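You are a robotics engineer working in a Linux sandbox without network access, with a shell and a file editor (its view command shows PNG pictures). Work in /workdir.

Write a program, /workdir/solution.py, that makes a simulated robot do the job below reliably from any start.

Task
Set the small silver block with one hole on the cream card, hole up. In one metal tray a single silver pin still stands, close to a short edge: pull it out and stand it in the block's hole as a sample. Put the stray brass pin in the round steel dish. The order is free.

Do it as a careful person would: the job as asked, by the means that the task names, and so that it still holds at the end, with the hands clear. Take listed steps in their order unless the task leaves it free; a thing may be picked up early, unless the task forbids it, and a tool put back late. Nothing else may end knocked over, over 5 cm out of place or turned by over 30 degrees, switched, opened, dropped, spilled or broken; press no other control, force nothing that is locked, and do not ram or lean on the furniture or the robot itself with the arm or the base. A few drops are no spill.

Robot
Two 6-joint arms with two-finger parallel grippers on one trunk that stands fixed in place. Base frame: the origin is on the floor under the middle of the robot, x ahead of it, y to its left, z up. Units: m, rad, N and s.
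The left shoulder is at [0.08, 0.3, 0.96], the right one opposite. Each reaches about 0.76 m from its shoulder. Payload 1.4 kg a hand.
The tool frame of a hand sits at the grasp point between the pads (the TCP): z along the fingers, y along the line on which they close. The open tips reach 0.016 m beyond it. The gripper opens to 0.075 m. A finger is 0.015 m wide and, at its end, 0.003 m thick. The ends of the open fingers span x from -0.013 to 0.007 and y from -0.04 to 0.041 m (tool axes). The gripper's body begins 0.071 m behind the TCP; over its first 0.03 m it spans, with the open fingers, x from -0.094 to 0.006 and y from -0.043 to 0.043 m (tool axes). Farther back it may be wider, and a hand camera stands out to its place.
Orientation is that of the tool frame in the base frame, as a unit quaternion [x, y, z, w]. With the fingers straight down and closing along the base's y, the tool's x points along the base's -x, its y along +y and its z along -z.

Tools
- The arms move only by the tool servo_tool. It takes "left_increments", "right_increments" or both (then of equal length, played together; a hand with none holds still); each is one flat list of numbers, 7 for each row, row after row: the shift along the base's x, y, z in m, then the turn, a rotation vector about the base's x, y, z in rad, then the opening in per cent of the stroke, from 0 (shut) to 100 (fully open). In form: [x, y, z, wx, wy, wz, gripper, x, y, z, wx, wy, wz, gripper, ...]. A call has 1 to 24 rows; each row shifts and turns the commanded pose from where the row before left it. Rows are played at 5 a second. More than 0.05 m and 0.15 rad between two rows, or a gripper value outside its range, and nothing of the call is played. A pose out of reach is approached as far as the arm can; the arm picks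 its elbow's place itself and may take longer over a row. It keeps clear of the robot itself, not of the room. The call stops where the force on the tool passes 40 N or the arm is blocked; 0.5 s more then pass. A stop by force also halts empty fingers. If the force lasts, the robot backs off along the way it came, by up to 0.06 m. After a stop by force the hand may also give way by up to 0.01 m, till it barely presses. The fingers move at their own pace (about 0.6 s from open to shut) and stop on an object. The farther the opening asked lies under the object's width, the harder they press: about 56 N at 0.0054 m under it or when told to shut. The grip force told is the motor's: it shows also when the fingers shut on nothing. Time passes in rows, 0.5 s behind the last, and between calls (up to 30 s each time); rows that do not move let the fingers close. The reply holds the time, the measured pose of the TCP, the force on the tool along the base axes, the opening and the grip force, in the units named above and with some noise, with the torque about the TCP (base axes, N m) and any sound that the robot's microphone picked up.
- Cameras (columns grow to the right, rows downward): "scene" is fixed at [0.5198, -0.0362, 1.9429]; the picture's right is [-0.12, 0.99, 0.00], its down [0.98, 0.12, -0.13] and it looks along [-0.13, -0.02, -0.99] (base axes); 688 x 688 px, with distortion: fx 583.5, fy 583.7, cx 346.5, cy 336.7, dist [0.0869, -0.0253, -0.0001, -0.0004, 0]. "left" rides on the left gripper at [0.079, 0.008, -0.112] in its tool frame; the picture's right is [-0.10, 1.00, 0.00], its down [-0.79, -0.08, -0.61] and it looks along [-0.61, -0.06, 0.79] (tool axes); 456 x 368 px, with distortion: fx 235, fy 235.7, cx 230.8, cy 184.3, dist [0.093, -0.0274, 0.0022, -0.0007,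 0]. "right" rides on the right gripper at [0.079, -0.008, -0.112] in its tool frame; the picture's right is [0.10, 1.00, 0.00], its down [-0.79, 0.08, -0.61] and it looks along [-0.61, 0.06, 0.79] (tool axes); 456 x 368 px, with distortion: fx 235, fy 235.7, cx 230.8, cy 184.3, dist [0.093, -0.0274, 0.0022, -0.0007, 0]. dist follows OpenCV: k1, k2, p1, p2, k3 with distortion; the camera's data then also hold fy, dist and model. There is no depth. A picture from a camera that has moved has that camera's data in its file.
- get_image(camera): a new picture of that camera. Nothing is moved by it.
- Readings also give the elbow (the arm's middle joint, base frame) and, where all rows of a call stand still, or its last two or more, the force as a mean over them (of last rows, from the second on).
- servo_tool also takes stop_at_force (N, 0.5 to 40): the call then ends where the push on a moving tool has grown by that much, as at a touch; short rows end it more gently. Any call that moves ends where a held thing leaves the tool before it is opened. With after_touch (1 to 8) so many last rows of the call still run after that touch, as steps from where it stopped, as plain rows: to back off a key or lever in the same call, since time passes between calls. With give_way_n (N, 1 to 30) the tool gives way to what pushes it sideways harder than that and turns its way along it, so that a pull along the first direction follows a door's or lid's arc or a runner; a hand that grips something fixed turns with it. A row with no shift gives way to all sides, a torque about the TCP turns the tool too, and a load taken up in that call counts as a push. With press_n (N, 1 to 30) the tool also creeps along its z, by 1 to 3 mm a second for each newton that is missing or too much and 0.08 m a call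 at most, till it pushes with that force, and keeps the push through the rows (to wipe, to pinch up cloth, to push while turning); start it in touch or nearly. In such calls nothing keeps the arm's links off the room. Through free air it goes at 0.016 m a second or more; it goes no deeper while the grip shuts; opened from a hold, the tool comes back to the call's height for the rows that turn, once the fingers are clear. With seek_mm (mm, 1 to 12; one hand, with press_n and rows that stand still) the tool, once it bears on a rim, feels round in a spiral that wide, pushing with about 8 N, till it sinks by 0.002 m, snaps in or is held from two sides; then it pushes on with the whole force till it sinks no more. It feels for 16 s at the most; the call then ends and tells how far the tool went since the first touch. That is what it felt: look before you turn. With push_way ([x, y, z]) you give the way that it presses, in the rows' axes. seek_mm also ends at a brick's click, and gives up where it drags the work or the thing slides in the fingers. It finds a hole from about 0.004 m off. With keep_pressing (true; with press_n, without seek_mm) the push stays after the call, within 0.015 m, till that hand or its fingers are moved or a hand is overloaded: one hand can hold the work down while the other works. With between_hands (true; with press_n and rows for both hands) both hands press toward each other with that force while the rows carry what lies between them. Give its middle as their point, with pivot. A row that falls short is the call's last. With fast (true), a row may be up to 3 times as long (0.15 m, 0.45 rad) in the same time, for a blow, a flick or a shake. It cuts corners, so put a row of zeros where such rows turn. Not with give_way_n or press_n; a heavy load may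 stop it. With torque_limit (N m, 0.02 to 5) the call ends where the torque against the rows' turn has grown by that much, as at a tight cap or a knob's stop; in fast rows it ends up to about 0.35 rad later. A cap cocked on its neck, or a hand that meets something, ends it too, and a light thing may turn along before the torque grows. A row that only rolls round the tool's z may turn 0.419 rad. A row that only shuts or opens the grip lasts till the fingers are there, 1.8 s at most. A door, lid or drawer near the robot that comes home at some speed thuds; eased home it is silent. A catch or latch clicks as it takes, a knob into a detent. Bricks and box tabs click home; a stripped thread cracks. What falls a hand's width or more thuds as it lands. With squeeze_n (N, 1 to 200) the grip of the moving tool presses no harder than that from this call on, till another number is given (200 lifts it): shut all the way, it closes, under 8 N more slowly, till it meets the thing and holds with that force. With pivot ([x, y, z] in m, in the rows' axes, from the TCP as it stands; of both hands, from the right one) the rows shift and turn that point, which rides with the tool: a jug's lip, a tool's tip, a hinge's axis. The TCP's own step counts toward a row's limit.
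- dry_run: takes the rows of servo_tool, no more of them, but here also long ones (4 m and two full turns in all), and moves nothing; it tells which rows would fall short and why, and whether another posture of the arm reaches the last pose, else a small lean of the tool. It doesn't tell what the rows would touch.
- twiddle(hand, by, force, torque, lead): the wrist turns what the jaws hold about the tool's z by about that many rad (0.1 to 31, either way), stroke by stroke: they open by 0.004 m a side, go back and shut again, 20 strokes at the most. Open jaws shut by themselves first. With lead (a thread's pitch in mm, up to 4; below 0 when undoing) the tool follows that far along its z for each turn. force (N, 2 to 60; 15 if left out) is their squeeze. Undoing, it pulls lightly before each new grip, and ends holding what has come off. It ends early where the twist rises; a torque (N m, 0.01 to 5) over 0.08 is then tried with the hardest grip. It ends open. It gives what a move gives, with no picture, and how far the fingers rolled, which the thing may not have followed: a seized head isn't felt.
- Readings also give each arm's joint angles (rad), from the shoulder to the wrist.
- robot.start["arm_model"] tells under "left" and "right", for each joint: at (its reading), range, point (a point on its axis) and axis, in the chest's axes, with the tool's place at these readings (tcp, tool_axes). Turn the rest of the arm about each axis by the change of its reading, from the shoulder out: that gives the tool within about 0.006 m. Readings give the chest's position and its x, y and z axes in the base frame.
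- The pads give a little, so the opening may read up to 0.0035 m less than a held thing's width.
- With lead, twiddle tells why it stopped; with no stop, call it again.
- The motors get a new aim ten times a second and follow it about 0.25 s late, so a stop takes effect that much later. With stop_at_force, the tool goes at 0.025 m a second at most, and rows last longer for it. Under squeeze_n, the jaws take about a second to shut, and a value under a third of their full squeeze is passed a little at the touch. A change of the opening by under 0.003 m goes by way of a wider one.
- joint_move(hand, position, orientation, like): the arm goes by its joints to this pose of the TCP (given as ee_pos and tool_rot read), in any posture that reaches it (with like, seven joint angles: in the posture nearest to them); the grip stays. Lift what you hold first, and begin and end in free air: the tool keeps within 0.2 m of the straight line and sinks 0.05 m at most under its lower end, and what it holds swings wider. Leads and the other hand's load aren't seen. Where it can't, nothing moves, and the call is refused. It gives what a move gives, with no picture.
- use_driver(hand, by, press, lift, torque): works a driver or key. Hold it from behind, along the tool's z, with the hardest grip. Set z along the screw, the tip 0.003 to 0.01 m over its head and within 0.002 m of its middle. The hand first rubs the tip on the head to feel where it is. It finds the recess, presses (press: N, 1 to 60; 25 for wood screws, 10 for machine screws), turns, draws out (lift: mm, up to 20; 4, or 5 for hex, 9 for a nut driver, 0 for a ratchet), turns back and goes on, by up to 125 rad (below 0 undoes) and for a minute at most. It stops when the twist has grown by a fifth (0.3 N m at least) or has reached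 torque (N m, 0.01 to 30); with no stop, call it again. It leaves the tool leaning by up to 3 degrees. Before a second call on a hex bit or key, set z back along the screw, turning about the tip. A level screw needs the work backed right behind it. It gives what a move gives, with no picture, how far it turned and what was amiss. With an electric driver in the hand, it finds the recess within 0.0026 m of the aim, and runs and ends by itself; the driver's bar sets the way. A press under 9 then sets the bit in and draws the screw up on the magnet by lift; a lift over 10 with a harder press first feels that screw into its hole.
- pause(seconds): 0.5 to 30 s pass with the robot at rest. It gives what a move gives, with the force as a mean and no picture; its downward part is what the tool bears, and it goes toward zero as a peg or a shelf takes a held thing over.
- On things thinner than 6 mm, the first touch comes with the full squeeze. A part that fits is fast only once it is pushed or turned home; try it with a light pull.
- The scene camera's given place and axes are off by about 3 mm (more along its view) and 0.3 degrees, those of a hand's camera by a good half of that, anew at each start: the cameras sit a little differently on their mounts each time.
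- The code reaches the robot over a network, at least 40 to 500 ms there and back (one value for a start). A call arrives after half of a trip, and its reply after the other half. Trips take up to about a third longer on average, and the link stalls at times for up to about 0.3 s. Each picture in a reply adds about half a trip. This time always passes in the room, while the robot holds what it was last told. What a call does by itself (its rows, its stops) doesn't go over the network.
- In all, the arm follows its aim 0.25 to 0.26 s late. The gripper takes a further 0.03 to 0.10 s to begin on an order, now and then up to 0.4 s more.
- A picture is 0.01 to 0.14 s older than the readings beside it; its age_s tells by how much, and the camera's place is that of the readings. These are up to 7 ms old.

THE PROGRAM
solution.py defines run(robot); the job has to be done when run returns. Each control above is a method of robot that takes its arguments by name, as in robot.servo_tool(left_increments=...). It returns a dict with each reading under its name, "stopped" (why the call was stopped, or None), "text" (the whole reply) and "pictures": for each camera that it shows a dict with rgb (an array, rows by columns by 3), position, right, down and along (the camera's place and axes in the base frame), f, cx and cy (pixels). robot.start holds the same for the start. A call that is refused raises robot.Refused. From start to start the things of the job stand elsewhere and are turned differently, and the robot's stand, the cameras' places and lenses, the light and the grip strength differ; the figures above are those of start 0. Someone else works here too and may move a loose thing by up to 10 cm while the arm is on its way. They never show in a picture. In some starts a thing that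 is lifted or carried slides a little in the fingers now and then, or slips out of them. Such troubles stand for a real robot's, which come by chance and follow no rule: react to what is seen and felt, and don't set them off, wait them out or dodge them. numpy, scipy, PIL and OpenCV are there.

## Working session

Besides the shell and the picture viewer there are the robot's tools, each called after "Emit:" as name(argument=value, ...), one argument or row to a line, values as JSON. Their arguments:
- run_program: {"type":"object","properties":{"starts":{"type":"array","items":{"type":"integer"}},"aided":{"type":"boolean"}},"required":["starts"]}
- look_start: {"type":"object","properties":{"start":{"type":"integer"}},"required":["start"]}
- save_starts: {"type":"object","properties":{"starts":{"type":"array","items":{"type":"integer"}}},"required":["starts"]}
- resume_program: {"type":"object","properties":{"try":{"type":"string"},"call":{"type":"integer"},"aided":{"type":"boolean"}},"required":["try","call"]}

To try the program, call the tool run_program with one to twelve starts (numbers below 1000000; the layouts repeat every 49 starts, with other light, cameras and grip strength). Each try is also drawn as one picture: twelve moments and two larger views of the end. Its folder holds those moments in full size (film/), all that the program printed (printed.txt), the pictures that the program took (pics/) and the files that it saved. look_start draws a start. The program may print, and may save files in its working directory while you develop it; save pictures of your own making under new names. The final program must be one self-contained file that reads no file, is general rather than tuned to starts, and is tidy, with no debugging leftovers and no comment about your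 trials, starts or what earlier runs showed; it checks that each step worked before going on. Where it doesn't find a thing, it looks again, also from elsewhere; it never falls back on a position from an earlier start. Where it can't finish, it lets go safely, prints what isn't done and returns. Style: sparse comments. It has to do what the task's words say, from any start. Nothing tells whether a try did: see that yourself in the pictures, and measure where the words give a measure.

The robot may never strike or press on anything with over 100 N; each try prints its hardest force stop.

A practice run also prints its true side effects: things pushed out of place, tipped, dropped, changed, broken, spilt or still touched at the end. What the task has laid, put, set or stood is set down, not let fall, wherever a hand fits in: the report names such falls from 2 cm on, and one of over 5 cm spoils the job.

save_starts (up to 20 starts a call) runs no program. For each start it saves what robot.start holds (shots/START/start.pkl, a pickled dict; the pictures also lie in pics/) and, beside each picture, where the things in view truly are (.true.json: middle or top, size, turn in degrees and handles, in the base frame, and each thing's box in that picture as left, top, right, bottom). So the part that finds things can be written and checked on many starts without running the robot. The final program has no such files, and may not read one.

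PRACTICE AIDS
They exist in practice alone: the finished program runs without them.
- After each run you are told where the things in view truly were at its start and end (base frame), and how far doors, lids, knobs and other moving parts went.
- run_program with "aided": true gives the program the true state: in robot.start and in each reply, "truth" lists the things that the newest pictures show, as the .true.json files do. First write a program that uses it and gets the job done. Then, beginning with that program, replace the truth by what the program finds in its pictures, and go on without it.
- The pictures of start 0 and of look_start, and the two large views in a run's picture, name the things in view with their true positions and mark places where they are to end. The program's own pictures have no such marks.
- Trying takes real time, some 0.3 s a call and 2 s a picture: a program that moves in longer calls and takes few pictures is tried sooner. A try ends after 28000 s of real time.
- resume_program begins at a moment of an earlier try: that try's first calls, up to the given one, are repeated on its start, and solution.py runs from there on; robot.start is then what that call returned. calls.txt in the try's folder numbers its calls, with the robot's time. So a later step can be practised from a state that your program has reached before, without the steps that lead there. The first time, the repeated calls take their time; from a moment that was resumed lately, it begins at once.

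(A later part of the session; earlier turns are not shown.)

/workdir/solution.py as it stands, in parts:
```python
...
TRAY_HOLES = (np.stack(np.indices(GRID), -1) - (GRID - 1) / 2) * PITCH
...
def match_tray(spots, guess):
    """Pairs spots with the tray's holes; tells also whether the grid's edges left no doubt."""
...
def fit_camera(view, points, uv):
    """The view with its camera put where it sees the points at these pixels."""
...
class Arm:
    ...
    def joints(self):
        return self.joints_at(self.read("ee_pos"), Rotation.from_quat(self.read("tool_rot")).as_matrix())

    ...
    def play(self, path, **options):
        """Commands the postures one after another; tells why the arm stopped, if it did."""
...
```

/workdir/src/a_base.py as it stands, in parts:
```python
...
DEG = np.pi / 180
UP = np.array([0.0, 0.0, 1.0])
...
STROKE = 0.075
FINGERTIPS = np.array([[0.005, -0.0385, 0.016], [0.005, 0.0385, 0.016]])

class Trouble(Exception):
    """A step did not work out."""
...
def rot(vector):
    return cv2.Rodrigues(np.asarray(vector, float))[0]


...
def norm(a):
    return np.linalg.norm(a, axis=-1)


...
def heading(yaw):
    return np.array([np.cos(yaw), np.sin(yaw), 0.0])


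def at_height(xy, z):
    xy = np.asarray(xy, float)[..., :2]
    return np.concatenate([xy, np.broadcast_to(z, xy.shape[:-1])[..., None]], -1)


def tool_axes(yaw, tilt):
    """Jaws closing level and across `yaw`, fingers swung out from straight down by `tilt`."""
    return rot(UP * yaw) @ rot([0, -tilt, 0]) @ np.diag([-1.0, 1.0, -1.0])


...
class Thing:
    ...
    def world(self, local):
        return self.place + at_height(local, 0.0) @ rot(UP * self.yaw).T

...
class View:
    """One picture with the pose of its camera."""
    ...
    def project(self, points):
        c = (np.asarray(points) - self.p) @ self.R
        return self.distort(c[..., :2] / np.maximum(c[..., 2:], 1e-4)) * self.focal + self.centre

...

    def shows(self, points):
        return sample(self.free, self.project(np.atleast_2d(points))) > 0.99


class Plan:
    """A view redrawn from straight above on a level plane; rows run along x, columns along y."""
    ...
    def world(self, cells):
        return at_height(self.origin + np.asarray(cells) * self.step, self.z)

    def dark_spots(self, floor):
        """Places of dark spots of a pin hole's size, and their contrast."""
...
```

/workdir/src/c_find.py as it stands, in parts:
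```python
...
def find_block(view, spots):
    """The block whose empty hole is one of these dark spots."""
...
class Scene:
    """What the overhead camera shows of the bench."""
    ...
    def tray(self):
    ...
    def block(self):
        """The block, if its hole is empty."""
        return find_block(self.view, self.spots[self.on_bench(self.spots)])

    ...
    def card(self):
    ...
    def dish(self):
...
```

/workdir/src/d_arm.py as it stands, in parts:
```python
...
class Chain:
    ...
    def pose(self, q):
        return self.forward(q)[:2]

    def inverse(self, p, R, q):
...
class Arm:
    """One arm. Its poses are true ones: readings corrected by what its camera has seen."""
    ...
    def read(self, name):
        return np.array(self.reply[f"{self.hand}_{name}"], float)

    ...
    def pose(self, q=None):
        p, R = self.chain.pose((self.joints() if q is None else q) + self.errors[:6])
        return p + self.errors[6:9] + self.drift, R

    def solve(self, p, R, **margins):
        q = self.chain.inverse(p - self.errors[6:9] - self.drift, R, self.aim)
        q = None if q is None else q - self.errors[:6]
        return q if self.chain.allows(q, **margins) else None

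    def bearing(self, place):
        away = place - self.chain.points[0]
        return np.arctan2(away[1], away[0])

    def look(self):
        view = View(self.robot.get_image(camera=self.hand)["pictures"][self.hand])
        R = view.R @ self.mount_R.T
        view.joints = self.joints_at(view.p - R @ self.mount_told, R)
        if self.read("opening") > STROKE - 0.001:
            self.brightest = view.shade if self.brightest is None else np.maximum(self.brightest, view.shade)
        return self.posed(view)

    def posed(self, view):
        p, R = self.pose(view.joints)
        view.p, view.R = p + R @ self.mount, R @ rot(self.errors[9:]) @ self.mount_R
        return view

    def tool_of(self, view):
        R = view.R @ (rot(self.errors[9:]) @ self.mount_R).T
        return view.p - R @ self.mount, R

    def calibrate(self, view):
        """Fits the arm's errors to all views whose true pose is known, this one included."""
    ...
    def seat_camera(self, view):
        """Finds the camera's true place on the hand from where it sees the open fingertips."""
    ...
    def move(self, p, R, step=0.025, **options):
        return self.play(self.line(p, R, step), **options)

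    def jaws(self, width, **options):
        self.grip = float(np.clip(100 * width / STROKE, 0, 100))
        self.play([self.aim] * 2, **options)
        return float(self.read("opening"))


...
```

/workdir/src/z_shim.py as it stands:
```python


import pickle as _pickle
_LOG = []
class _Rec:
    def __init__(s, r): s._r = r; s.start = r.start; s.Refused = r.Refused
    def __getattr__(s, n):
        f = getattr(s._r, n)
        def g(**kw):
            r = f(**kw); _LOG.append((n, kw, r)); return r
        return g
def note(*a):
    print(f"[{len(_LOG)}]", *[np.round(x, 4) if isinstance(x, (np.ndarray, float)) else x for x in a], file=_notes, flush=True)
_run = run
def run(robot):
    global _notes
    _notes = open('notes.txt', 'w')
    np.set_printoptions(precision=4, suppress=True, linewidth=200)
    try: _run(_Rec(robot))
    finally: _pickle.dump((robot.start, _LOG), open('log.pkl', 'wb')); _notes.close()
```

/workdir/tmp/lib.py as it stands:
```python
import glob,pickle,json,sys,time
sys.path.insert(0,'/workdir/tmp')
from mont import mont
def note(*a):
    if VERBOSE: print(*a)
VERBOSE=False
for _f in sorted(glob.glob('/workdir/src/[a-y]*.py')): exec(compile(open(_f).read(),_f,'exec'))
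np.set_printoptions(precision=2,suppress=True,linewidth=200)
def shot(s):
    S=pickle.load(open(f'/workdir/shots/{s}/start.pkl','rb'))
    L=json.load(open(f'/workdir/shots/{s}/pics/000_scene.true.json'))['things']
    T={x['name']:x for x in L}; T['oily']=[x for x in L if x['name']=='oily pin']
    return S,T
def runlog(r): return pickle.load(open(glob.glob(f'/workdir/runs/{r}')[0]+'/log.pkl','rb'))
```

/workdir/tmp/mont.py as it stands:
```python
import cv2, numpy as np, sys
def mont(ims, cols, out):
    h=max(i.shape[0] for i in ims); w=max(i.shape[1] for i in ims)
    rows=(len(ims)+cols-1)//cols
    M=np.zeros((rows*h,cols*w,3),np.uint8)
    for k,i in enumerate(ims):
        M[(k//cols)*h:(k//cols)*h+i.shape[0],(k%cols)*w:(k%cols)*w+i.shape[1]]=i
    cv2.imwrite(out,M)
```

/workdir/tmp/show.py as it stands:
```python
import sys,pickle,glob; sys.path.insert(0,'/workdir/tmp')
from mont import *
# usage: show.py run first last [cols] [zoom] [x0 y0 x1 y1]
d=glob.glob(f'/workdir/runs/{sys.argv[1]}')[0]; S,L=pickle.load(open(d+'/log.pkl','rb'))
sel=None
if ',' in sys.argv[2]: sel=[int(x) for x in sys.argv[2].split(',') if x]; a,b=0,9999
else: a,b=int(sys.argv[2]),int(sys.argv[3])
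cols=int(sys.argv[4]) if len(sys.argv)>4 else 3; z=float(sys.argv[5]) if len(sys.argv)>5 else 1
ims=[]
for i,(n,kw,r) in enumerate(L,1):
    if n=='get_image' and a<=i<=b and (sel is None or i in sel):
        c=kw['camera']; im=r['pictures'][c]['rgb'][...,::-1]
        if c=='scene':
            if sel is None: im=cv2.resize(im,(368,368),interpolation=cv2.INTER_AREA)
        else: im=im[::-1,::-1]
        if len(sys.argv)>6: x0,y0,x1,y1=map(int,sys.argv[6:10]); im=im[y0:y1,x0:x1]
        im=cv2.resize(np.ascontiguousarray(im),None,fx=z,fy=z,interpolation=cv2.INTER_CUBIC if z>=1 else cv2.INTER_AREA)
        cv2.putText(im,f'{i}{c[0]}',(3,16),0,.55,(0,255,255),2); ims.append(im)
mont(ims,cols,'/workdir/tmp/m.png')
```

View /workdir/tmp/m.png

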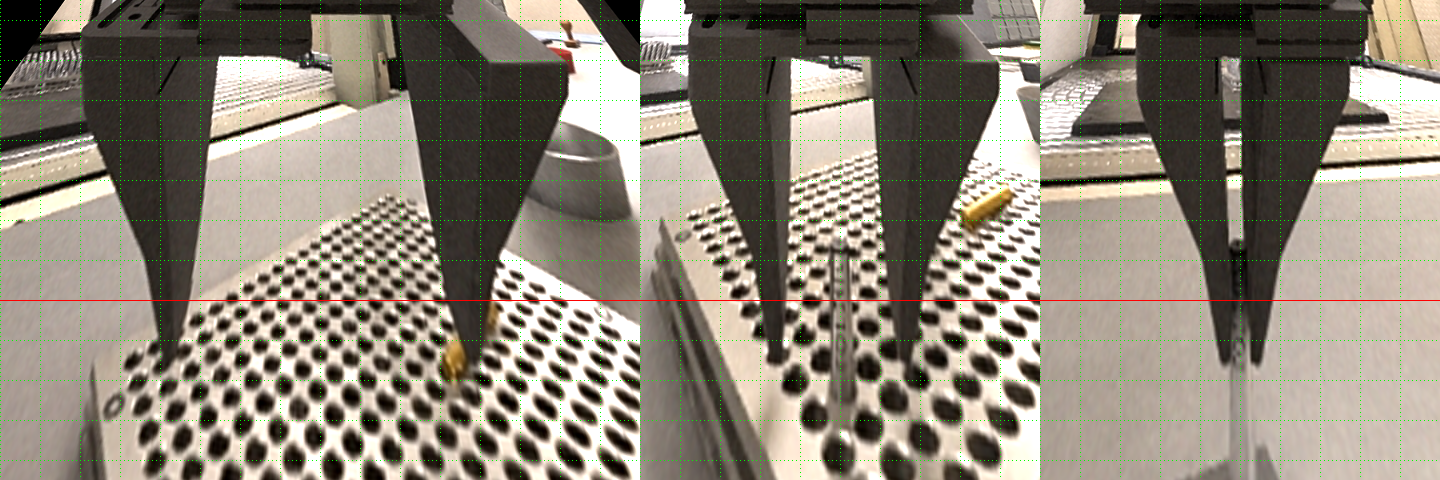

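```bash
cd /workdir; python - <<'E'
s=open('src/a_base.py').read()
s=s.replace('''FINGERTIPS = np''','''FINGER = np.array([[[0.007, 0.004, 0.017], [0.001, 0.004, 0.017], [0.001, -0.001, 0.017], [0.007, -0.001, 0.017]],
                   [[0.007, 0.009, -0.01], [-0.013, 0.009, -0.01], [-0.013, -0.001, -0.01], [0.007, -0.001, -0.01]],
                   [[0.007, 0.028, -0.05], [-0.03, 0.028, -0.05], [-0.03, -0.001, -0.05], [0.007, -0.001, -0.05]],
                   [[0.007, 0.028, -0.08], [-0.03, 0.028, -0.08], [-0.03, -0.04, -0.08], [0.007, -0.04, -0.08]]])
FINGERTIPS = np''')
open('src/a_base.py','w').write(s)
s=open('src/d_arm.py').read()
s=s.replace('''        return self.posed(view)
''','''        p, R = self.tool_of(self.posed(view))
        for side in (-1, 1):
            sections = p + (FINGER + [0, self.read("opening") / 2, 0]) * [1, side, 1] @ R.T
            for pair in zip(sections, sections[1:]):
                view.hide(np.concatenate(pair))
        return view
''')
s=s.replace('''    def jaws(self''','''    def lag(self):
        return self.pose(self.aim)[0] - self.pose()[0]

    def ease(self, p, R, offset, parts=(1, 0.6, 0.25, 0)):
        """Comes up to a pose from an offset, making up for the lag of the joints on the way."""
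        lag = 0.0
        for part in parts:
            stopped = self.move(p + part * offset + lag, R, 0.02 if part == 1 else 0.004)
            if stopped:
                raise Trouble(f"the {self.hand} arm was stopped")
            lag = np.clip(self.lag(), -0.006, 0.006)
            note("   ease", part, (self.pose()[0] - p - part * offset) * 1e3, lag * 1e3)

    def jaws(self''')
open('src/d_arm.py','w').write(s)
s=open('src/a_base.py').read()
s=s.replace('''    def shows(self, points):''','''    def hide(self, points):
        cv2.fillConvexPoly(self.free, cv2.convexHull(np.round(self.project(points)).astype(np.int32)), 0)

    def shows(self, points):''')
open('src/a_base.py','w').write(s)
E
cat > tmp/exp4.py <<'E'
PINCH = np.array([-0.001, 0, 0.008])

def pinpoint(view, near):
    """Middle of the dark hole."""
    for _ in range(2):
        plan = Plan(view, near, 0.007, 0.0002)
        radius = norm(plan.points - near)
        light = np.exp(plan.shade)
        top, dark = np.median(light[radius > 0.005]), np.percentile(light[radius < 0.003], 70)
        weight = np.clip((top - light) / (top - dark + 1e-6) * 2 - 0.5, 0, 1) * (radius < 0.0055)
        near = (plan.points * weight[..., None]).sum((0, 1)) / weight.sum()
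    return near, np.sqrt(weight.sum() / np.pi) * 0.4, np.log(top/dark)

def fix(arm,tray):
    view=arm.look()
    m=match_tray(Plan(view,tray.place,0.15,0.0006).dark_spots(0.04)[0],tray)
    if m is None: note('no tray'); return view
    v=fit_camera(view,tray.world(m[0]),view.project(m[1])); arm.calibrate(v)
    note('fix',len(m[0]),m[2],(v.p-view.p)*1e3)
    return v
def lean(arm,places,tilt):
    while any(arm.solve(p,tool_axes(arm.bearing(p),tilt),margin=.05,bend=.35) is None for p in places) and tilt<1: tilt+=1*DEG
    return tilt
def reach(arm,p,tilt): return tool_axes(arm.bearing(p),lean(arm,[p],tilt))
def park(a):
    yaw=np.sign(a.chain.points[0][1])*60*DEG
    a.move(at_height(a.chain.points[0]+0.22*heading(yaw),1.04),tool_axes(yaw,0))
VIEWS={}
def run(robot):
    def truth():
        T={t['name']:t for t in _LOG[-1][2].get('truth',[])}
        if 'marked pin' in T and 'sample stand' in T: return ((np.array(T['marked pin']['centre'])-T['sample stand']['centre']-UP*.032)*1e3).round(),T['marked pin']['tilt'],T['sample stand']['centre']
    def keep(n,v): VIEWS[n]=(len(_LOG),v.p,v.R,v.free>0); _pickle.dump(VIEWS,open('views.pkl','wb')); return v
    A,B=Arm(robot,'right'),Arm(robot,'left')
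    for a in (A,B): a.move(at_height(a.pose()[0],1.02),tool_axes(0,10*DEG)); park(a)
    sc=Scene(robot.get_image(camera='scene')['pictures']['scene']); tray=sc.tray; block=sc.block; keep('scene',sc.view)
    for a,s in ((B,1),(A,-1)):
        for d,t in(([-.03,.05*s,.09],20),([-.04,.07*s,.06],25)):
            p=tray.place+d; a.move(p,reach(a,p,t*DEG)); v=keep(f'tray{a.hand}{t}',fix(a,tray))
        note('seat',a.seat_camera(v),(a.mount-a.mount_told)*1e3); a.calibrate(v)
        if a is B:
            p=at_height(sc.dish.place-0.03*heading(B.bearing(sc.dish.place)),0.985); B.move(p,reach(B,p,0)); keep('dish',B.look()); park(B)
    pin=tray.world(TRAY_HOLES[3,1])
    tilt=lean(A,[pin+UP*0.05,block.place+UP*0.05+0.02*heading(A.bearing(block.place))],28*DEG); note('tilt',tilt/DEG)
    yaw=A.bearing(pin); R=tool_axes(yaw,tilt); goal=pin+UP*0.017-R@PINCH
    off=rot(UP*yaw)@[-0.0,0.006,0.03]
    A.grip=35; A.move(goal+off*1.3,R); keep('above',fix(A,tray)); A.ease(goal,R,off,(1,.6,.25,0))
    v=fix(A,tray); note('err',(goal-A.tool_of(v)[0])*1e3)
    note('open',A.jaws(0),A.read('finger_force')); v=keep('shut',fix(A,tray))
    p,Rt=A.tool_of(v); foot=Rt.T@(pin-UP*0.016-p); note('foot',foot*1e3,'mouth',Rt.T@(pin-p)*1e3,'axis',Rt.T@UP)
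    axis=Rt.T@UP*[1,0,1]; foot[1]=0
    A.move(A.pose()[0]+UP*0.034,R,0.003); keep('lifted',fix(A,tray))
    yaw=A.bearing(block.place); F=rot(UP*yaw); R=tool_axes(yaw,np.arctan2(-axis[0],-axis[2]))
    hole=block.place
    def footnow(): p,R=A.pose(); return p+R@foot
    def see(tag):
        nonlocal hole
        v=keep(tag,A.look()); p,Rv=A.tool_of(v); f=p+Rv@foot
        if tag=='s0':
            b=find_block(v,Plan(v,hole,0.1,0.0006).dark_spots(0.1)[0]); hole=b.place
        h,dia,con=pinpoint(v,hole)
        note(tag,'foot-hole',((f-h)@F*1e3).round(2),'hole moved',((h-hole)@F*1e3).round(2),round(dia,2),round(con,2),'lag',(A.lag()@F*1e3).round(1),A.read('wrist_force'),truth())
        if dia>5.8: hole=h
    aim=hole+F@np.array([16,8,22])*1e-3
    A.move(aim-R@foot,R); see('s0')
    for k,o in enumerate(([12,3,13],[9,1,7],[7,0.3,3],[6,0,-1])):
        aim=aim+hole+F@np.array(o)*1e-3-footnow()
        A.move(aim-R@foot,R,0.003); see(f's{k+1}')
    aim-=UP*0.002; top=None
    for k in range(12):
        e=(footnow()-hole)@F
        aim=aim+F@[-0.001,-np.clip(e[1],-.001,.001),-0.0002]
        A.move(aim-R@foot,R,0.003); see(f'w{k}')
        z=footnow()[2]
        if k==1: top=z
        if top and z<top-0.0015: note('DROP'); break
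    else:
        A.move(aim+UP*.02-R@foot,R,0.003); see('miss'); return
    aim=at_height(footnow()+0.5*A.lag(),top-0.020)
    note(A.move(aim-R@foot,R,0.002)); see('in')
    A.jaws(0.025); see('open'); A.grip=100; A.move(A.pose()[0]+F@[-.02,0,.04],R,0.005); keep('after',A.look()); note(truth())
    p=at_height(sc.card.place-0.03*heading(A.bearing(sc.card.place)),0.985); A.move(p,reach(A,p,.3)); keep('card',A.look())
    park(A); keep('scene2',View(robot.get_image(camera='scene')['pictures']['scene']))
E
cat > b.sh <<'E'
cd /workdir; cat src/[a-y]*.py $1 src/z_shim.py > solution.py; python -m py_compile solution.py
E
sh b.sh tmp/exp4.py
```

```text
(no output)
```

Emit:
run_program(
  starts=[2,4,5,6],
  aided=true,
)

```text
start 2: the program crashed; ended at 2 s after 1 calls; force stops 0; side effects: none; picture: runs/009_start2/film.png
truly, at the start (base frame, m): sample stand middle [0.506, -0.316, 0.912], turned 72.0 degrees; route card middle [0.617, -0.192, 0.9], turned -79.0 degrees; marked pin middle [0.473, -0.004, 0.923], turned -131.0 degrees; sample stand hole top [0.506, -0.316, 0.904], turned 72.0 degrees; brass pin middle [0.488, 0.1, 0.922], turned 0.0 degrees; steel dish middle [0.468, 0.252, 0.918], turned -119.0 degrees; oily pin middle [0.455, 0.259, 0.907], turned -32.0 degrees; oily pin middle [0.48, 0.245, 0.907], turned -26.0 degrees; outfeed pin tray middle [0.508, 0.07, 0.909], turned -90.0 degrees
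truly, at the end (base frame, m): sample stand middle [0.506, -0.316, 0.912], turned 72.0 degrees; route card middle [0.617, -0.192, 0.9], turned -79.0 degrees; marked pin middle [0.473, -0.004, 0.923], turned -131.0 degrees; sample stand hole top [0.506, -0.316, 0.904], turned 72.0 degrees; brass pin middle [0.488, 0.1, 0.922], turned 0.0 degrees; steel dish middle [0.468, 0.252, 0.918], turned -119.0 degrees; oily pin middle [0.455, 0.259, 0.907], turned -32.0 degrees; oily pin middle [0.48, 0.245, 0.907], turned -26.0 degrees; outfeed pin tray middle [0.508, 0.07, 0.909], turned -90.0 degrees
Traceback (most recent call last):
  File "solution.py", line 796, in run
    try: _run(_Rec(robot))
         ~~~~^^^^^^^^^^^^^
  File "solution.py", line 729, in run
    for a in (A,B): a.move(at_height(a.pose()[0],1.02),tool_axes(0,10*DEG)); park(a)
                                                                             ~~~~^^^
  File "solution.py", line 721, in park
    a.move(at_height(a.chain.points[0]+0.22*heading(yaw),1.04),tool_axes(yaw,0))
    ~~~~~~^^^^^^^^^^^^^^^^^^^^^^^^^^^^^^^^^^^^^^^^^^^^^^^^^^^^^^^^^^^^^^^^^^^^^^
  File "solution.py", line 657, in move
    return self.play(self.line(p, R, step), **options)
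                     ~~~~~~~~~^^^^^^^^^^^^
  File "solution.py", line 646, in line
    raise Trouble("a place is out of reach")
<run_path>.Trouble: a place is out of reach

start 4: the program crashed; ended at 2 s after 1 calls; force stops 0; side effects: none; picture: runs/009_start4/film.png
truly, at the start (base frame, m): sample stand middle [0.406, -0.155, 0.912], turned 154.0 degrees; route card middle [0.552, -0.17, 0.9], turned -89.0 degrees; marked pin middle [0.554, -0.004, 0.923], turned -131.0 degrees; sample stand hole top [0.406, -0.155, 0.904], turned 154.0 degrees; brass pin middle [0.569, 0.1, 0.922], turned 0.0 degrees; steel dish middle [0.446, 0.202, 0.918], turned -179.0 degrees; oily pin middle [0.446, 0.217, 0.907], turned -92.0 degrees; oily pin middle [0.446, 0.188, 0.907], turned -86.0 degrees; outfeed pin tray middle [0.589, 0.07, 0.909], turned -90.0 degrees
truly, at the end (base frame, m): sample stand middle [0.406, -0.155, 0.912], turned 154.0 degrees; route card middle [0.552, -0.17, 0.9], turned -89.0 degrees; marked pin middle [0.554, -0.004, 0.923], turned -131.0 degrees; sample stand hole top [0.406, -0.155, 0.904], turned 154.0 degrees; brass pin middle [0.569, 0.1, 0.922], turned 0.0 degrees; steel dish middle [0.446, 0.202, 0.918], turned -179.0 degrees; oily pin middle [0.446, 0.217, 0.907], turned -92.0 degrees; oily pin middle [0.446, 0.188, 0.907], turned -86.0 degrees; outfeed pin tray middle [0.589, 0.07, 0.909], turned -90.0 degrees
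Traceback (most recent call last):
  File "solution.py", line 796, in run
    try: _run(_Rec(robot))
         ~~~~^^^^^^^^^^^^^
  File "solution.py", line 729, in run
    for a in (A,B): a.move(at_height(a.pose()[0],1.02),tool_axes(0,10*DEG)); park(a)
                                                                             ~~~~^^^
  File "solution.py", line 721, in park
    a.move(at_height(a.chain.points[0]+0.22*heading(yaw),1.04),tool_axes(yaw,0))
    ~~~~~~^^^^^^^^^^^^^^^^^^^^^^^^^^^^^^^^^^^^^^^^^^^^^^^^^^^^^^^^^^^^^^^^^^^^^^
  File "solution.py", line 657, in move
    return self.play(self.line(p, R, step), **options)
                     ~~~~~~~~~^^^^^^^^^^^^
  File "solution.py", line 646, in line
    raise Trouble("a place is out of reach")
<run_path>.Trouble: a place is out of reach

start 5: the program crashed; ended at 2 s after 1 calls; force stops 0; side effects: none; picture: runs/009_start5/film.png
truly, at the start (base frame, m): sample stand middle [0.512, -0.411, 0.912], turned 118.0 degrees; route card middle [0.707, -0.266, 0.9], turned -54.0 degrees; sample stand hole top [0.512, -0.411, 0.904], turned 118.0 degrees; brass pin middle [0.58, 0.023, 0.922], turned 0.0 degrees; steel dish middle [0.616, 0.254, 0.918], turned 154.0 degrees; oily pin middle [0.61, 0.241, 0.907], turned -113.0 degrees; oily pin middle [0.623, 0.268, 0.907], turned -119.0 degrees; outfeed pin tray middle [0.6, -0.007, 0.909], turned -90.0 degrees
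truly, at the end (base frame, m): sample stand middle [0.512, -0.411, 0.912], turned 118.0 degrees; route card middle [0.707, -0.266, 0.9], turned -54.0 degrees; sample stand hole top [0.512, -0.411, 0.904], turned 118.0 degrees; brass pin middle [0.58, 0.023, 0.922], turned 0.0 degrees; steel dish middle [0.616, 0.254, 0.918], turned 154.0 degrees; oily pin middle [0.61, 0.241, 0.907], turned -113.0 degrees; oily pin middle [0.623, 0.268, 0.907], turned -119.0 degrees; outfeed pin tray middle [0.6, -0.007, 0.909], turned -90.0 degrees
Traceback (most recent call last):
  File "solution.py", line 796, in run
    try: _run(_Rec(robot))
         ~~~~^^^^^^^^^^^^^
  File "solution.py", line 729, in run
    for a in (A,B): a.move(at_height(a.pose()[0],1.02),tool_axes(0,10*DEG)); park(a)
                                                                             ~~~~^^^
  File "solution.py", line 721, in park
    a.move(at_height(a.chain.points[0]+0.22*heading(yaw),1.04),tool_axes(yaw,0))
    ~~~~~~^^^^^^^^^^^^^^^^^^^^^^^^^^^^^^^^^^^^^^^^^^^^^^^^^^^^^^^^^^^^^^^^^^^^^^
  File "solution.py", line 657, in move
    return self.play(self.line(p, R, step), **options)
                     ~~~~~~~~~^^^^^^^^^^^^
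  File "solution.py", line 646, in line
    raise Trouble("a place is out of reach")
<run_path>.Trouble: a place is out of reach

start 6: the program crashed; ended at 2 s after 1 calls; force stops 0; side effects: none; picture: runs/009_start6/film.png
truly, at the start (base frame, m): sample stand middle [0.486, -0.245, 0.912], turned 30.0 degrees; route card middle [0.679, -0.275, 0.9], turned -148.0 degrees; marked pin middle [0.515, -0.127, 0.923], turned -131.0 degrees; sample stand hole top [0.486, -0.245, 0.904], turned 30.0 degrees; brass pin middle [0.53, -0.023, 0.922], turned 0.0 degrees; steel dish middle [0.637, 0.207, 0.918], turned -28.0 degrees; oily pin middle [0.63, 0.194, 0.907], turned 59.0 degrees; oily pin middle [0.644, 0.219, 0.907], turned 65.0 degrees; outfeed pin tray middle [0.55, -0.053, 0.909], turned -90.0 degrees; vee block middle [0.69, 0.477, 0.914], turned -90.0 degrees
truly, at the end (base frame, m): sample stand middle [0.486, -0.245, 0.912], turned 30.0 degrees; route card middle [0.679, -0.275, 0.9], turned -148.0 degrees; marked pin middle [0.515, -0.127, 0.923], turned -131.0 degrees; sample stand hole top [0.486, -0.245, 0.904], turned 30.0 degrees; brass pin middle [0.53, -0.023, 0.922], turned 0.0 degrees; steel dish middle [0.637, 0.207, 0.918], turned -28.0 degrees; oily pin middle [0.63, 0.194, 0.907], turned 59.0 degrees; oily pin middle [0.644, 0.219, 0.907], turned 65.0 degrees; outfeed pin tray middle [0.55, -0.053, 0.909], turned -90.0 degrees; vee block middle [0.69, 0.477, 0.914], turned -90.0 degrees
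Traceback (most recent call last):
  File "solution.py", line 796, in run
    try: _run(_Rec(robot))
         ~~~~^^^^^^^^^^^^^
  File "solution.py", line 729, in run
    for a in (A,B): a.move(at_height(a.pose()[0],1.02),tool_axes(0,10*DEG)); park(a)
                                                                             ~~~~^^^
  File "solution.py", line 721, in park
    a.move(at_height(a.chain.points[0]+0.22*heading(yaw),1.04),tool_axes(yaw,0))
    ~~~~~~^^^^^^^^^^^^^^^^^^^^^^^^^^^^^^^^^^^^^^^^^^^^^^^^^^^^^^^^^^^^^^^^^^^^^^
  File "solution.py", line 657, in move
    return self.play(self.line(p, R, step), **options)
                     ~~~~~~~~~^^^^^^^^^^^^
  File "solution.py", line 646, in line
    raise Trouble("a place is out of reach")
<run_path>.Trouble: a place is out of reach
```

```bash
cd /workdir/tmp; cat > k2.py <<'E'
from lib import *
S,T=shot(2)
class Rb: start=S
A=Arm(Rb,'right'); print(A.chain.limits, A.chain.points, A.chain.home, A.chain.straight)
for r in (.18,.22,.26,.3):
  for t in (0,10,20):
    for y in (0,-60):
        p=at_height(A.chain.points[0]+r*heading(y*DEG),1.04); R=tool_axes(y*DEG,t*DEG)
        print(r,t,y,A.chain.inverse(p,R,A.aim),A.solve(p,R) is not None)
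E
python k2.py
```

```text
[[-2.58  3.02]
 [-1.54  2.06]
 [ 0.03  3.05]
 [-1.54  1.54]
 [ 0.03  3.11]
 [-2.06  2.06]] [[ 0.06 -0.3   0.92]
 [ 0.08 -0.3   0.96]
 [ 0.12 -0.3   1.22]
 [ 0.35 -0.3   1.12]
 [ 0.39 -0.3   1.05]
 [ 0.35 -0.3   1.02]] [0.   0.14 2.07 0.95 1.58 0.  ] 0.23988334150688373
0.18 0 0 [ 0.   -0.16  1.73  1.57  1.57  0.  ] False
0.18 0 -60 [-1.05 -0.16  1.73  1.57  1.57  0.  ] False
0.18 10 0 [ 0.   -0.31  1.83  1.45  1.57  0.  ] True
0.18 10 -60 [-1.05 -0.31  1.83  1.45  1.57  0.  ] True
0.18 20 0 [ 0.   -0.46  1.93  1.33  1.57  0.  ] True
0.18 20 -60 [-1.05 -0.46  1.93  1.33  1.57  0.  ] True
0.22 0 0 [ 0.   -0.01  1.59  1.56  1.57  0.  ] False
0.22 0 -60 [-1.05 -0.01  1.59  1.56  1.57  0.  ] False
0.22 10 0 [ 0.   -0.16  1.72  1.41  1.57  0.  ] True
0.22 10 -60 [-1.05 -0.16  1.72  1.41  1.57  0.  ] True
0.22 20 0 [ 0.   -0.32  1.85  1.26  1.57  0.  ] True
0.22 20 -60 [-1.05 -0.32  1.85  1.26  1.57  0.  ] True
0.26 0 0 [0.   0.15 1.43 1.57 1.57 0.  ] False
0.26 0 -60 [-1.05  0.15  1.43  1.57  1.57  0.  ] False
0.26 10 0 [ 0.   -0.01  1.58  1.4   1.57  0.  ] True
0.26 10 -60 [-1.05 -0.01  1.58  1.4   1.57  0.  ] True
0.26 20 0 [ 0.   -0.17  1.74  1.23  1.57  0.  ] True
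0.26 20 -60 [-1.05 -0.17  1.74  1.23  1.57  0.  ] True
0.3 0 0 [0.   0.31 1.22 1.61 1.57 0.  ] False
0.3 0 -60 [-1.05  0.31  1.22  1.61  1.57  0.  ] False
0.3 10 0 [0.   0.14 1.42 1.41 1.57 0.  ] True
0.3 10 -60 [-1.05  0.14  1.42  1.41  1.57  0.  ] True
0.3 20 0 [ 0.   -0.02  1.61  1.21  1.57  0.  ] True
0.3 20 -60 [-1.05 -0.02  1.61  1.21  1.57  0.  ] True
```

```bash
cd /workdir; sed -i 's/0.22\*heading(yaw),1.04),tool_axes(yaw,0))/0.27*heading(yaw),1.03),tool_axes(yaw,15*DEG))/' tmp/exp4.py; sh b.sh tmp/exp4.py; grep -n "0.27\*heading" solution.py
```

```text
721:    a.move(at_height(a.chain.points[0]+0.27*heading(yaw),1.03),tool_axes(yaw,15*DEG))
```

Emit:
run_program(
  starts=[2],
  aided=true,
)

```text
start 2: the program ran to its end; ended at 67 s after 64 calls; force stops 0; side effects: done pin is still touched; picture: runs/010_start2/film.png
truly, at the start (base frame, m): sample stand middle [0.506, -0.316, 0.912], turned 72.0 degrees; route card middle [0.617, -0.192, 0.9], turned -79.0 degrees; marked pin middle [0.473, -0.004, 0.923], turned -131.0 degrees; sample stand hole top [0.506, -0.316, 0.904], turned 72.0 degrees; brass pin middle [0.488, 0.1, 0.922], turned 0.0 degrees; steel dish middle [0.468, 0.252, 0.918], turned -119.0 degrees; oily pin middle [0.455, 0.259, 0.907], turned -32.0 degrees; oily pin middle [0.48, 0.245, 0.907], turned -26.0 degrees; outfeed pin tray middle [0.508, 0.07, 0.909], turned -90.0 degrees
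truly, at the end (base frame, m): sample stand middle [0.506, -0.316, 0.912], turned 71.0 degrees; route card middle [0.617, -0.192, 0.9], turned -79.0 degrees; marked pin middle [0.497, -0.312, 0.96], turned -167.0 degrees; sample stand hole top [0.506, -0.316, 0.904], turned 71.0 degrees; brass pin middle [0.489, 0.099, 0.922], turned 0.0 degrees; steel dish middle [0.468, 0.252, 0.918], turned -119.0 degrees; orange switch cable middle [0.813, -0.504, 1.069]; outfeed pin tray middle [0.509, 0.069, 0.909], turned -90.0 degrees; oily pin middle [0.455, 0.259, 0.907], turned -32.0 degrees; oily pin middle [0.48, 0.245, 0.907], turned -26.0 degrees
```

```bash
cd /workdir; cut -c1-230 runs/010_start2/notes.txt; python tmp/show.py 010_start2 30 64 6 3 195 180 265 275
```

```text
[5]   block? [ 0.5115 -0.3174  0.924 ] 0.7252 1.7592 0.0031
[7] fix 270 True [9.882  4.1206 3.5909]
[9] fix 244 True [ 0.0632 -0.2559 -1.0296]
[9] seat True [-2.6315  3.4196  0.5154]
[9]   dish? [0.4741 0.2482 0.935 ] 0.748 0.021306038
[9]   dish? [0.4744 0.2289 0.935 ] 0.5123 0.024353981
[9]   dish? [0.4777 0.2343 0.935 ] 0.5344 0.036068916
[9]   dish? [ 0.6171 -0.203   0.935 ] 0.3542 0.099802494
[9]   dish? [0.4262 0.2668 0.935 ] 0.4 0.022422314
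[9]   dish? [0.4246 0.2708 0.935 ] 0.4004 0.022159576
[9]   dish? [0.4845 0.2164 0.935 ] 0.3504 0.011083126
[9]   dish? [0.4143 0.2648 0.935 ] 0.3526 0.017742634
[9]   dish? [0.4195 0.2981 0.935 ] 0.3582 0.020148754
[9]   dish? [0.4264 0.3203 0.935 ] 0.3062 0.005589485
[15] fix 273 True [ 7.0412  5.1251 -5.1229]
[17] fix 262 True [-1.9425  0.8182 -0.3338]
[17] seat True [-2.7033  0.0321  5.3639]
[17] tilt 28.0
[19] fix 196 True [0.2653 0.4682 0.1902]
[20]    ease 1 [-0.139  3.399 -3.178] [ 0.1379 -3.4001  3.1784]
[21]    ease 0.6 [ 0.8061 -0.3218 -2.2508] [-0.6693 -3.0793  5.4301]
[22]    ease 0.25 [-0.2858 -1.1051  0.2811] [-0.3849 -1.9752  5.1496]
[23]    ease 0 [-0.2379 -0.9563 -0.9157] [-0.1487 -1.0201  6.    ]
[24] fix 145 True [ 0.1117 -0.4971  1.0304]
[24] err [-0.0003  1.9889  0.1128]
[25] open 0.0047 53.9
[26] fix 156 True [-1.2814  1.3212 -0.1217]
[26] foot [12.5517 -0.4772 37.862 ] mouth [ 5.3105 -0.4564 23.5944] axis [-0.4526  0.0013 -0.8917]
[28] fix 230 True [-0.1075 -0.3613 -0.1763]
[30]   block? [ 0.5082 -0.3169  0.924 ] 0.636 2.0294 0.0198
[30] s0 foot-hole [19.49  8.14 27.24] hole moved [0.06 0.29 0.  ] 6.46 1.57 lag [ 0.2 -1.3 -5.2] [-6.   0.8 -2.3] (array([18.,  8., 31.]), 1, [0.506, -0.316, 0.912])
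[32] s1 foot-hole [12.17  2.64  3.33] hole moved [-0.54 -0.08  0.  ] 6.39 1.53 lag [ 0.2 -1.1  3.8] [ 6.8 -0.6  2.5] (array([10.,  3.,  7.]), 0, [0.506, -0.316, 0.912])
[34] s2 foot-hole [12.13  1.21  6.1 ] hole moved [-0.28 -0.44  0.  ] 6.4 1.61 lag [-2.  -1.1  4.7] [5.  0.8 1.1] (array([10.,  1., 10.]), 0, [0.506, -0.316, 0.912])
[36] s3 foot-hole [6.17 0.78 4.3 ] hole moved [-0.37 -0.09  0.  ] 6.46 1.51 lag [-0.7 -2.2  3.1] [6.1 0.2 1.5] (array([4., 1., 8.]), 0, [0.506, -0.316, 0.912])
[38] s4 foot-hole [ 5.22 -0.85 -1.77] hole moved [ 0.13  0.28 -0.  ] 6.7 1.37 lag [-0.1 -1.9  4. ] [5.9 0.8 2.4] (array([ 3., -1.,  2.]), 0, [0.506, -0.316, 0.912])
[40] w0 foot-hole [ 4.34 -1.17 -3.65] hole moved [0.87 0.22 0.  ] 7.99 0.47 lag [-0.5 -1.4  3.4] [6.3 0.5 2.2] (array([ 2., -1., -0.]), 0, [0.506, -0.316, 0.912])
[42] w1 foot-hole [ 3.28 -1.25 -3.93] hole moved [-0.24  0.44  0.  ] 7.88 0.32 lag [-0.3 -0.9  3.3] [ 9.4 -0.2  3.1] (array([ 1., -1., -0.]), 0, [0.506, -0.316, 0.912])
[44] w2 foot-hole [ 3.61 -1.08 -4.04] hole moved [-0.35  0.38  0.  ] 7.61 0.36 lag [-1.5 -0.6  3. ] [4.9 0.3 1.2] (array([ 1., -1., -0.]), 0, [0.506, -0.316, 0.912])
[46] w3 foot-hole [ 1.89 -1.73 -3.69] hole moved [ 0.14  0.95 -0.  ] 7.81 0.27 lag [-0.7 -0.   2.8] [ 4.5 -0.4  0.6] (array([-1., -1., -0.]), 0, [0.506, -0.316, 0.912])
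[48] w4 foot-hole [ 2.05 -1.8  -3.73] hole moved [-0.41  1.16  0.  ] 7.65 0.28 lag [-1.2 -0.2  2.9] [ 5.1 -0.3  1.9] (array([-1., -1., -0.]), 0, [0.506, -0.316, 0.912])
[50] w5 foot-hole [ 2.25 -1.78 -3.83] hole moved [-0.45  0.06  0.  ] 7.64 0.25 lag [-2.1  0.7  2.8] [ 4.6 -1.4  1.6] (array([-1., -1., -0.]), 0, [0.506, -0.316, 0.912])
[52] w6 foot-hole [ 2.14 -1.66 -3.81] hole moved [ 0.2  -0.16 -0.  ] 7.76 0.26 lag [-2.9  1.6  2.6] [ 5.9 -0.6  0.3] (array([-1.,  0., -0.]), 1, [0.506, -0.316, 0.912])
[54] w7 foot-hole [ 2.58 -1.54 -3.94] hole moved [-0.44  0.38  0.  ] 7.73 0.27 lag [-3.9  2.1  2.3] [5.7 0.  1.7] (array([-1.,  0., -0.]), 1, [0.506, -0.316, 0.912])
[56] w8 foot-hole [ 1.83 -1.11 -3.87] hole moved [-0.16  0.65 -0.  ] 8.71 0.2 lag [-4.1  2.2  2.2] [ 5.1 -1.6  1.9] (array([-2.,  1., -0.]), 1, [0.506, -0.316, 0.912])
[58] w9 foot-hole [ 0.46  0.76 -3.58] hole moved [ 0.01  0.75 -0.  ] 9.63 0.03 lag [-3.8  0.4  1.7] [ 5.3 -1.7  2.1] (array([-3.,  4., -0.]), 1, [0.506, -0.316, 0.912])
[60] w10 foot-hole [ 0.64  0.04 -3.7 ] hole moved [-0.19  0.72  0.  ] 9.5 0.07 lag [-4.7 -0.5  1.6] [ 5.  -0.6  1.6] (array([-3.,  4., -0.]), 1, [0.506, -0.316, 0.912])
[62] w11 foot-hole [-4.73  1.43 -3.92] hole moved [ 2.72 -1.51  0.  ] 5.51 -0.13 lag [-3.2 -0.7  1.5] [ 5.3 -0.3  1.6] (array([-6.,  4., -0.]), 1, [0.506, -0.316, 0.912])
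[64] miss foot-hole [-1.73 -0.8  12.13] hole moved [-4.06  0.29  0.  ] 7.15 -0.04 lag [ 0.5 -0.2  5.4] [-1.3  1.  -1.5] (array([-9.,  4., 16.]), 0, [0.506, -0.316, 0.912])
```

View /workdir/tmp/m.png

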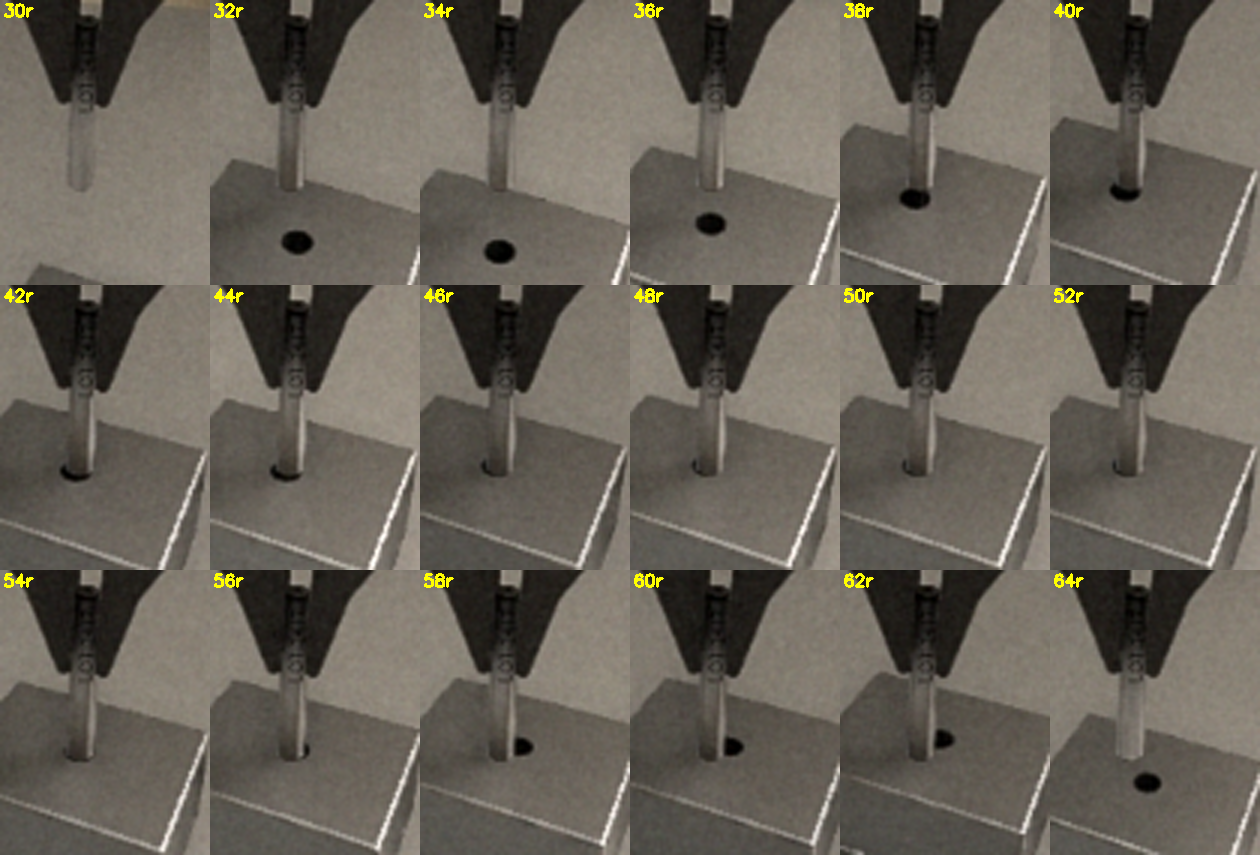

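```bash
cd /workdir; cat > src/z_shim.py <<'E'


import pickle as _pickle, time as _time
_LOG = []
_REPLAY = None
class _Rec:
    def __init__(s, r):
        s._r = r; s.start = r.start; s.Refused = r.Refused; s._old = []
        if _REPLAY:
            s.start, old = _pickle.load(open(f'/workdir/runs/{_REPLAY[0]}/log.pkl', 'rb')); s._old = old[:_REPLAY[1]]
    def __getattr__(s, n):
        def g(**kw):
            if len(_LOG) < len(s._old):
                m, k, r = s._old[len(_LOG)]; assert m == n and set(k) == set(kw), (len(_LOG), m, n, k.keys(), kw.keys())
            else: r = getattr(s._r, n)(**kw)
            _LOG.append((n, kw, r)); return r
        return g
def note(*a):
    print(f"[{len(_LOG)}]", *[np.round(x, 4 if np.abs(x).max() < 1.2 else 2) if isinstance(x, (np.ndarray, float, np.floating)) and np.size(x) else x for x in a], file=_notes, flush=True)
_VIEWS = {}
def note_view(name, v):
    _VIEWS[f"{name}@{len(_LOG)}"] = (len(_LOG), v.p, v.R, v.free > 0)
def note_truth(*names):
    for r in _LOG[::-1]:
        if r[0] == 'get_image':
            note('      truth', [(t['name'], t['centre'], t['tilt'], t['yaw']) for t in r[2].get('truth', []) if t['name'] in names]) if 'truth' in r[2] else 0
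            return
_run = run
def run(robot):
    global _notes
    _notes = open('notes.txt', 'w')
    np.set_printoptions(precision=4, suppress=True, linewidth=200)
    rec = _Rec(robot); t0 = _time.time()
    try: _run(rec)
    finally:
        note('real time', _time.time() - t0, 'cpu', _time.process_time())
        _pickle.dump((rec.start, _LOG), open('log.pkl', 'wb')); _pickle.dump(_VIEWS, open('views2.pkl', 'wb')); _notes.close()
E
cat > b.sh <<'E'
# usage: b.sh extra-file|- [replay-run N]
cd /workdir; X=$1; [ "$X" = "-" ] && X=""
cat src/[a-y]*.py $X src/z_shim.py > solution.py
[ -n "$2" ] && sed -i "s/^_REPLAY = None/_REPLAY = ('$2', $3)/" solution.py
python -m py_compile solution.py
E
python - <<'E'
s=open('/workdir/tmp/exp4.py').read()
a=s.index("    aim-=UP*0.002; top=None"); b=s.index("    aim=at_height(footnow()+0.5")
s=s[:a]+'''    def st(tag): note(tag,((footnow()-hole)@F*1e3).round(1),'lag',(A.lag()@F*1e3).round(1),((A.joints()-A.aim)*1e3).round(),A.read('wrist_force'))
    aim-=UP*0.002
    for k in range(4):
        e=(footnow()-hole)@F
        aim=aim+F@[-0.001,-np.clip(e[1],-.001,.001),-0.0002]
        A.move(aim-R@foot,R,0.003); see(f'w{k}')
    top=footnow()[2]
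    for k in range(8):
        aim=aim-UP*0.0015; A.move(aim-R@foot,R); st('push')
        if footnow()[2]<top-0.0015: break
    see('pushed')
    for k in range(1,12):
        if footnow()[2]<top-0.0015: break
        A.play([A.solve(aim+F@[0,s*k*0.0007,0]-R@foot,R) for s in (1,1,-1,-1,0)]); st('wiggle')
        if k%3==0: see('wig')
'''+s[b:]
open('/workdir/tmp/exp5.py','w').write(s)
E
sh b.sh tmp/exp5.py 010_start2 46; sed -n 44,48p runs/010_start2/calls.txt | cut -c1-120
```

```text
44 55.1 s get_image
45 56.1 s servo_tool
46 56.2 s get_image
47 57.1 s servo_tool
48 57.2 s get_image
```

Emit:
resume_program(
  try="010_start2",
  call=46,
  aided=true,
)

```text
start 2: the program ran to its end; ended at 76 s after 15 calls; force stops 0; side effects: none; picture: runs/011_start2/film.png
truly, at the start (base frame, m): sample stand middle [0.506, -0.316, 0.912], turned 72.0 degrees; route card middle [0.617, -0.192, 0.9], turned -79.0 degrees; marked pin middle [0.473, -0.004, 0.923], turned -131.0 degrees; sample stand hole top [0.506, -0.316, 0.904], turned 72.0 degrees; brass pin middle [0.488, 0.1, 0.922], turned 0.0 degrees; steel dish middle [0.468, 0.252, 0.918], turned -119.0 degrees; oily pin middle [0.455, 0.259, 0.907], turned -32.0 degrees; oily pin middle [0.48, 0.245, 0.907], turned -26.0 degrees; outfeed pin tray middle [0.508, 0.07, 0.909], turned -90.0 degrees
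truly, at the end (base frame, m): sample stand middle [0.506, -0.316, 0.912], turned 71.0 degrees; route card middle [0.617, -0.192, 0.9], turned -79.0 degrees; marked pin middle [0.506, -0.316, 0.924], turned -167.0 degrees; sample stand hole top [0.506, -0.316, 0.904], turned 71.0 degrees; brass pin middle [0.489, 0.099, 0.922], turned 0.0 degrees; steel dish middle [0.468, 0.252, 0.918], turned -119.0 degrees; oily pin middle [0.455, 0.259, 0.907], turned -32.0 degrees; oily pin middle [0.48, 0.245, 0.907], turned -26.0 degrees
```

```bash
cd /workdir; tail -n 22 runs/011_start2/notes.txt | cut -c1-230; python tmp/show.py 011_start2 47 64 3 0.92
```

```text
[32] s1 foot-hole [12.17  2.64  3.33] hole moved [-0.54 -0.08  0.  ] 6.39 1.53 lag [ 0.2 -1.1  3.8] [ 6.8 -0.6  2.5] (array([10.,  3.,  7.]), 0, [0.506, -0.316, 0.912])
[34] s2 foot-hole [12.13  1.21  6.1 ] hole moved [-0.28 -0.44  0.  ] 6.4 1.61 lag [-2.  -1.1  4.7] [5.  0.8 1.1] (array([10.,  1., 10.]), 0, [0.506, -0.316, 0.912])
[36] s3 foot-hole [6.17 0.78 4.3 ] hole moved [-0.37 -0.09  0.  ] 6.46 1.51 lag [-0.7 -2.2  3.1] [6.1 0.2 1.5] (array([4., 1., 8.]), 0, [0.506, -0.316, 0.912])
[38] s4 foot-hole [ 5.22 -0.85 -1.77] hole moved [ 0.13  0.28 -0.  ] 6.7 1.37 lag [-0.1 -1.9  4. ] [5.9 0.8 2.4] (array([ 3., -1.,  2.]), 0, [0.506, -0.316, 0.912])
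[40] w0 foot-hole [ 4.34 -1.17 -3.65] hole moved [0.87 0.22 0.  ] 7.99 0.47 lag [-0.5 -1.4  3.4] [6.3 0.5 2.2] (array([ 2., -1., -0.]), 0, [0.506, -0.316, 0.912])
[42] w1 foot-hole [ 3.28 -1.25 -3.93] hole moved [-0.24  0.44  0.  ] 7.88 0.32 lag [-0.3 -0.9  3.3] [ 9.4 -0.2  3.1] (array([ 1., -1., -0.]), 0, [0.506, -0.316, 0.912])
[44] w2 foot-hole [ 3.61 -1.08 -4.04] hole moved [-0.35  0.38  0.  ] 7.61 0.36 lag [-1.5 -0.6  3. ] [4.9 0.3 1.2] (array([ 1., -1., -0.]), 0, [0.506, -0.316, 0.912])
[46] w3 foot-hole [ 1.89 -1.73 -3.69] hole moved [ 0.14  0.95 -0.  ] 7.81 0.27 lag [-0.7 -0.   2.8] [ 4.5 -0.4  0.6] (array([-1., -1., -0.]), 0, [0.506, -0.316, 0.912])
[47] push [ 1.6 -0.8 -3.6] lag [-0.6 -0.7  1.5] [ 5.  8. -8.  5. 10.  3.] [ 6.3 -0.7  1.6]
[48] push [ 1.8 -0.6 -3.8] lag [-0.7 -1.   0.2] [  5.   9. -14.  11.  10.   4.] [2.8 1.1 1.2]
[49] push [ 2.1 -0.9 -3.8] lag [-0.8 -0.6 -1.3] [  5.   5. -13.   9.  11.   5.] [ 5.7 -0.3  3.9]
[50] push [ 1.5 -0.1 -6.5] lag [-0.3 -1.5 -0.1] [ 7.  5. -9.  7. 11.  5.] [ 8.2 -1.9  2. ]
[51] pushed foot-hole [ 2.07 -1.39 -6.99] hole moved [-0.26  0.84 -0.  ] 7.58 0.28 lag [-0.3 -1.5 -0.1] [ 8.2 -1.9  2. ] (array([-1.,  0., -3.]), 1, [0.506, -0.316, 0.912])
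[52] None
[53] in foot-hole [  1.77  -1.65 -22.3 ] hole moved [ 0.74 -0.28  0.  ] 9.06 0.15 lag [-0.6 -0.6 -1.6] [ 2.5 -0.4  1. ] (array([ -1.,   0., -18.]), 1, [0.506, -0.316, 0.912])
[55] open foot-hole [  3.87  -0.55 -22.32] hole moved [-2.23 -0.8   0.  ] 7.88 0.11 lag [-0.5 -0.9 -1.6] [ 2.8 -0.5  1.1] (array([  0.,   0., -20.]), 0, [0.506, -0.316, 0.912])
[57] (array([  0.,   0., -20.]), 0, [0.506, -0.316, 0.912])
[57]   card? [ 0.6229 -0.1941  0.9   ] 0.8154 0.4211
[57]   card? [0.4246 0.1174 0.9   ] 0.5741 -0.0047
[57]   card? [0.4247 0.0267 0.9   ] 0.5766 0.0108
[57]   card? [0.4248 0.0736 0.9   ] 0.5836 0.0004
[61] real time 19.53 cpu 2.72
```

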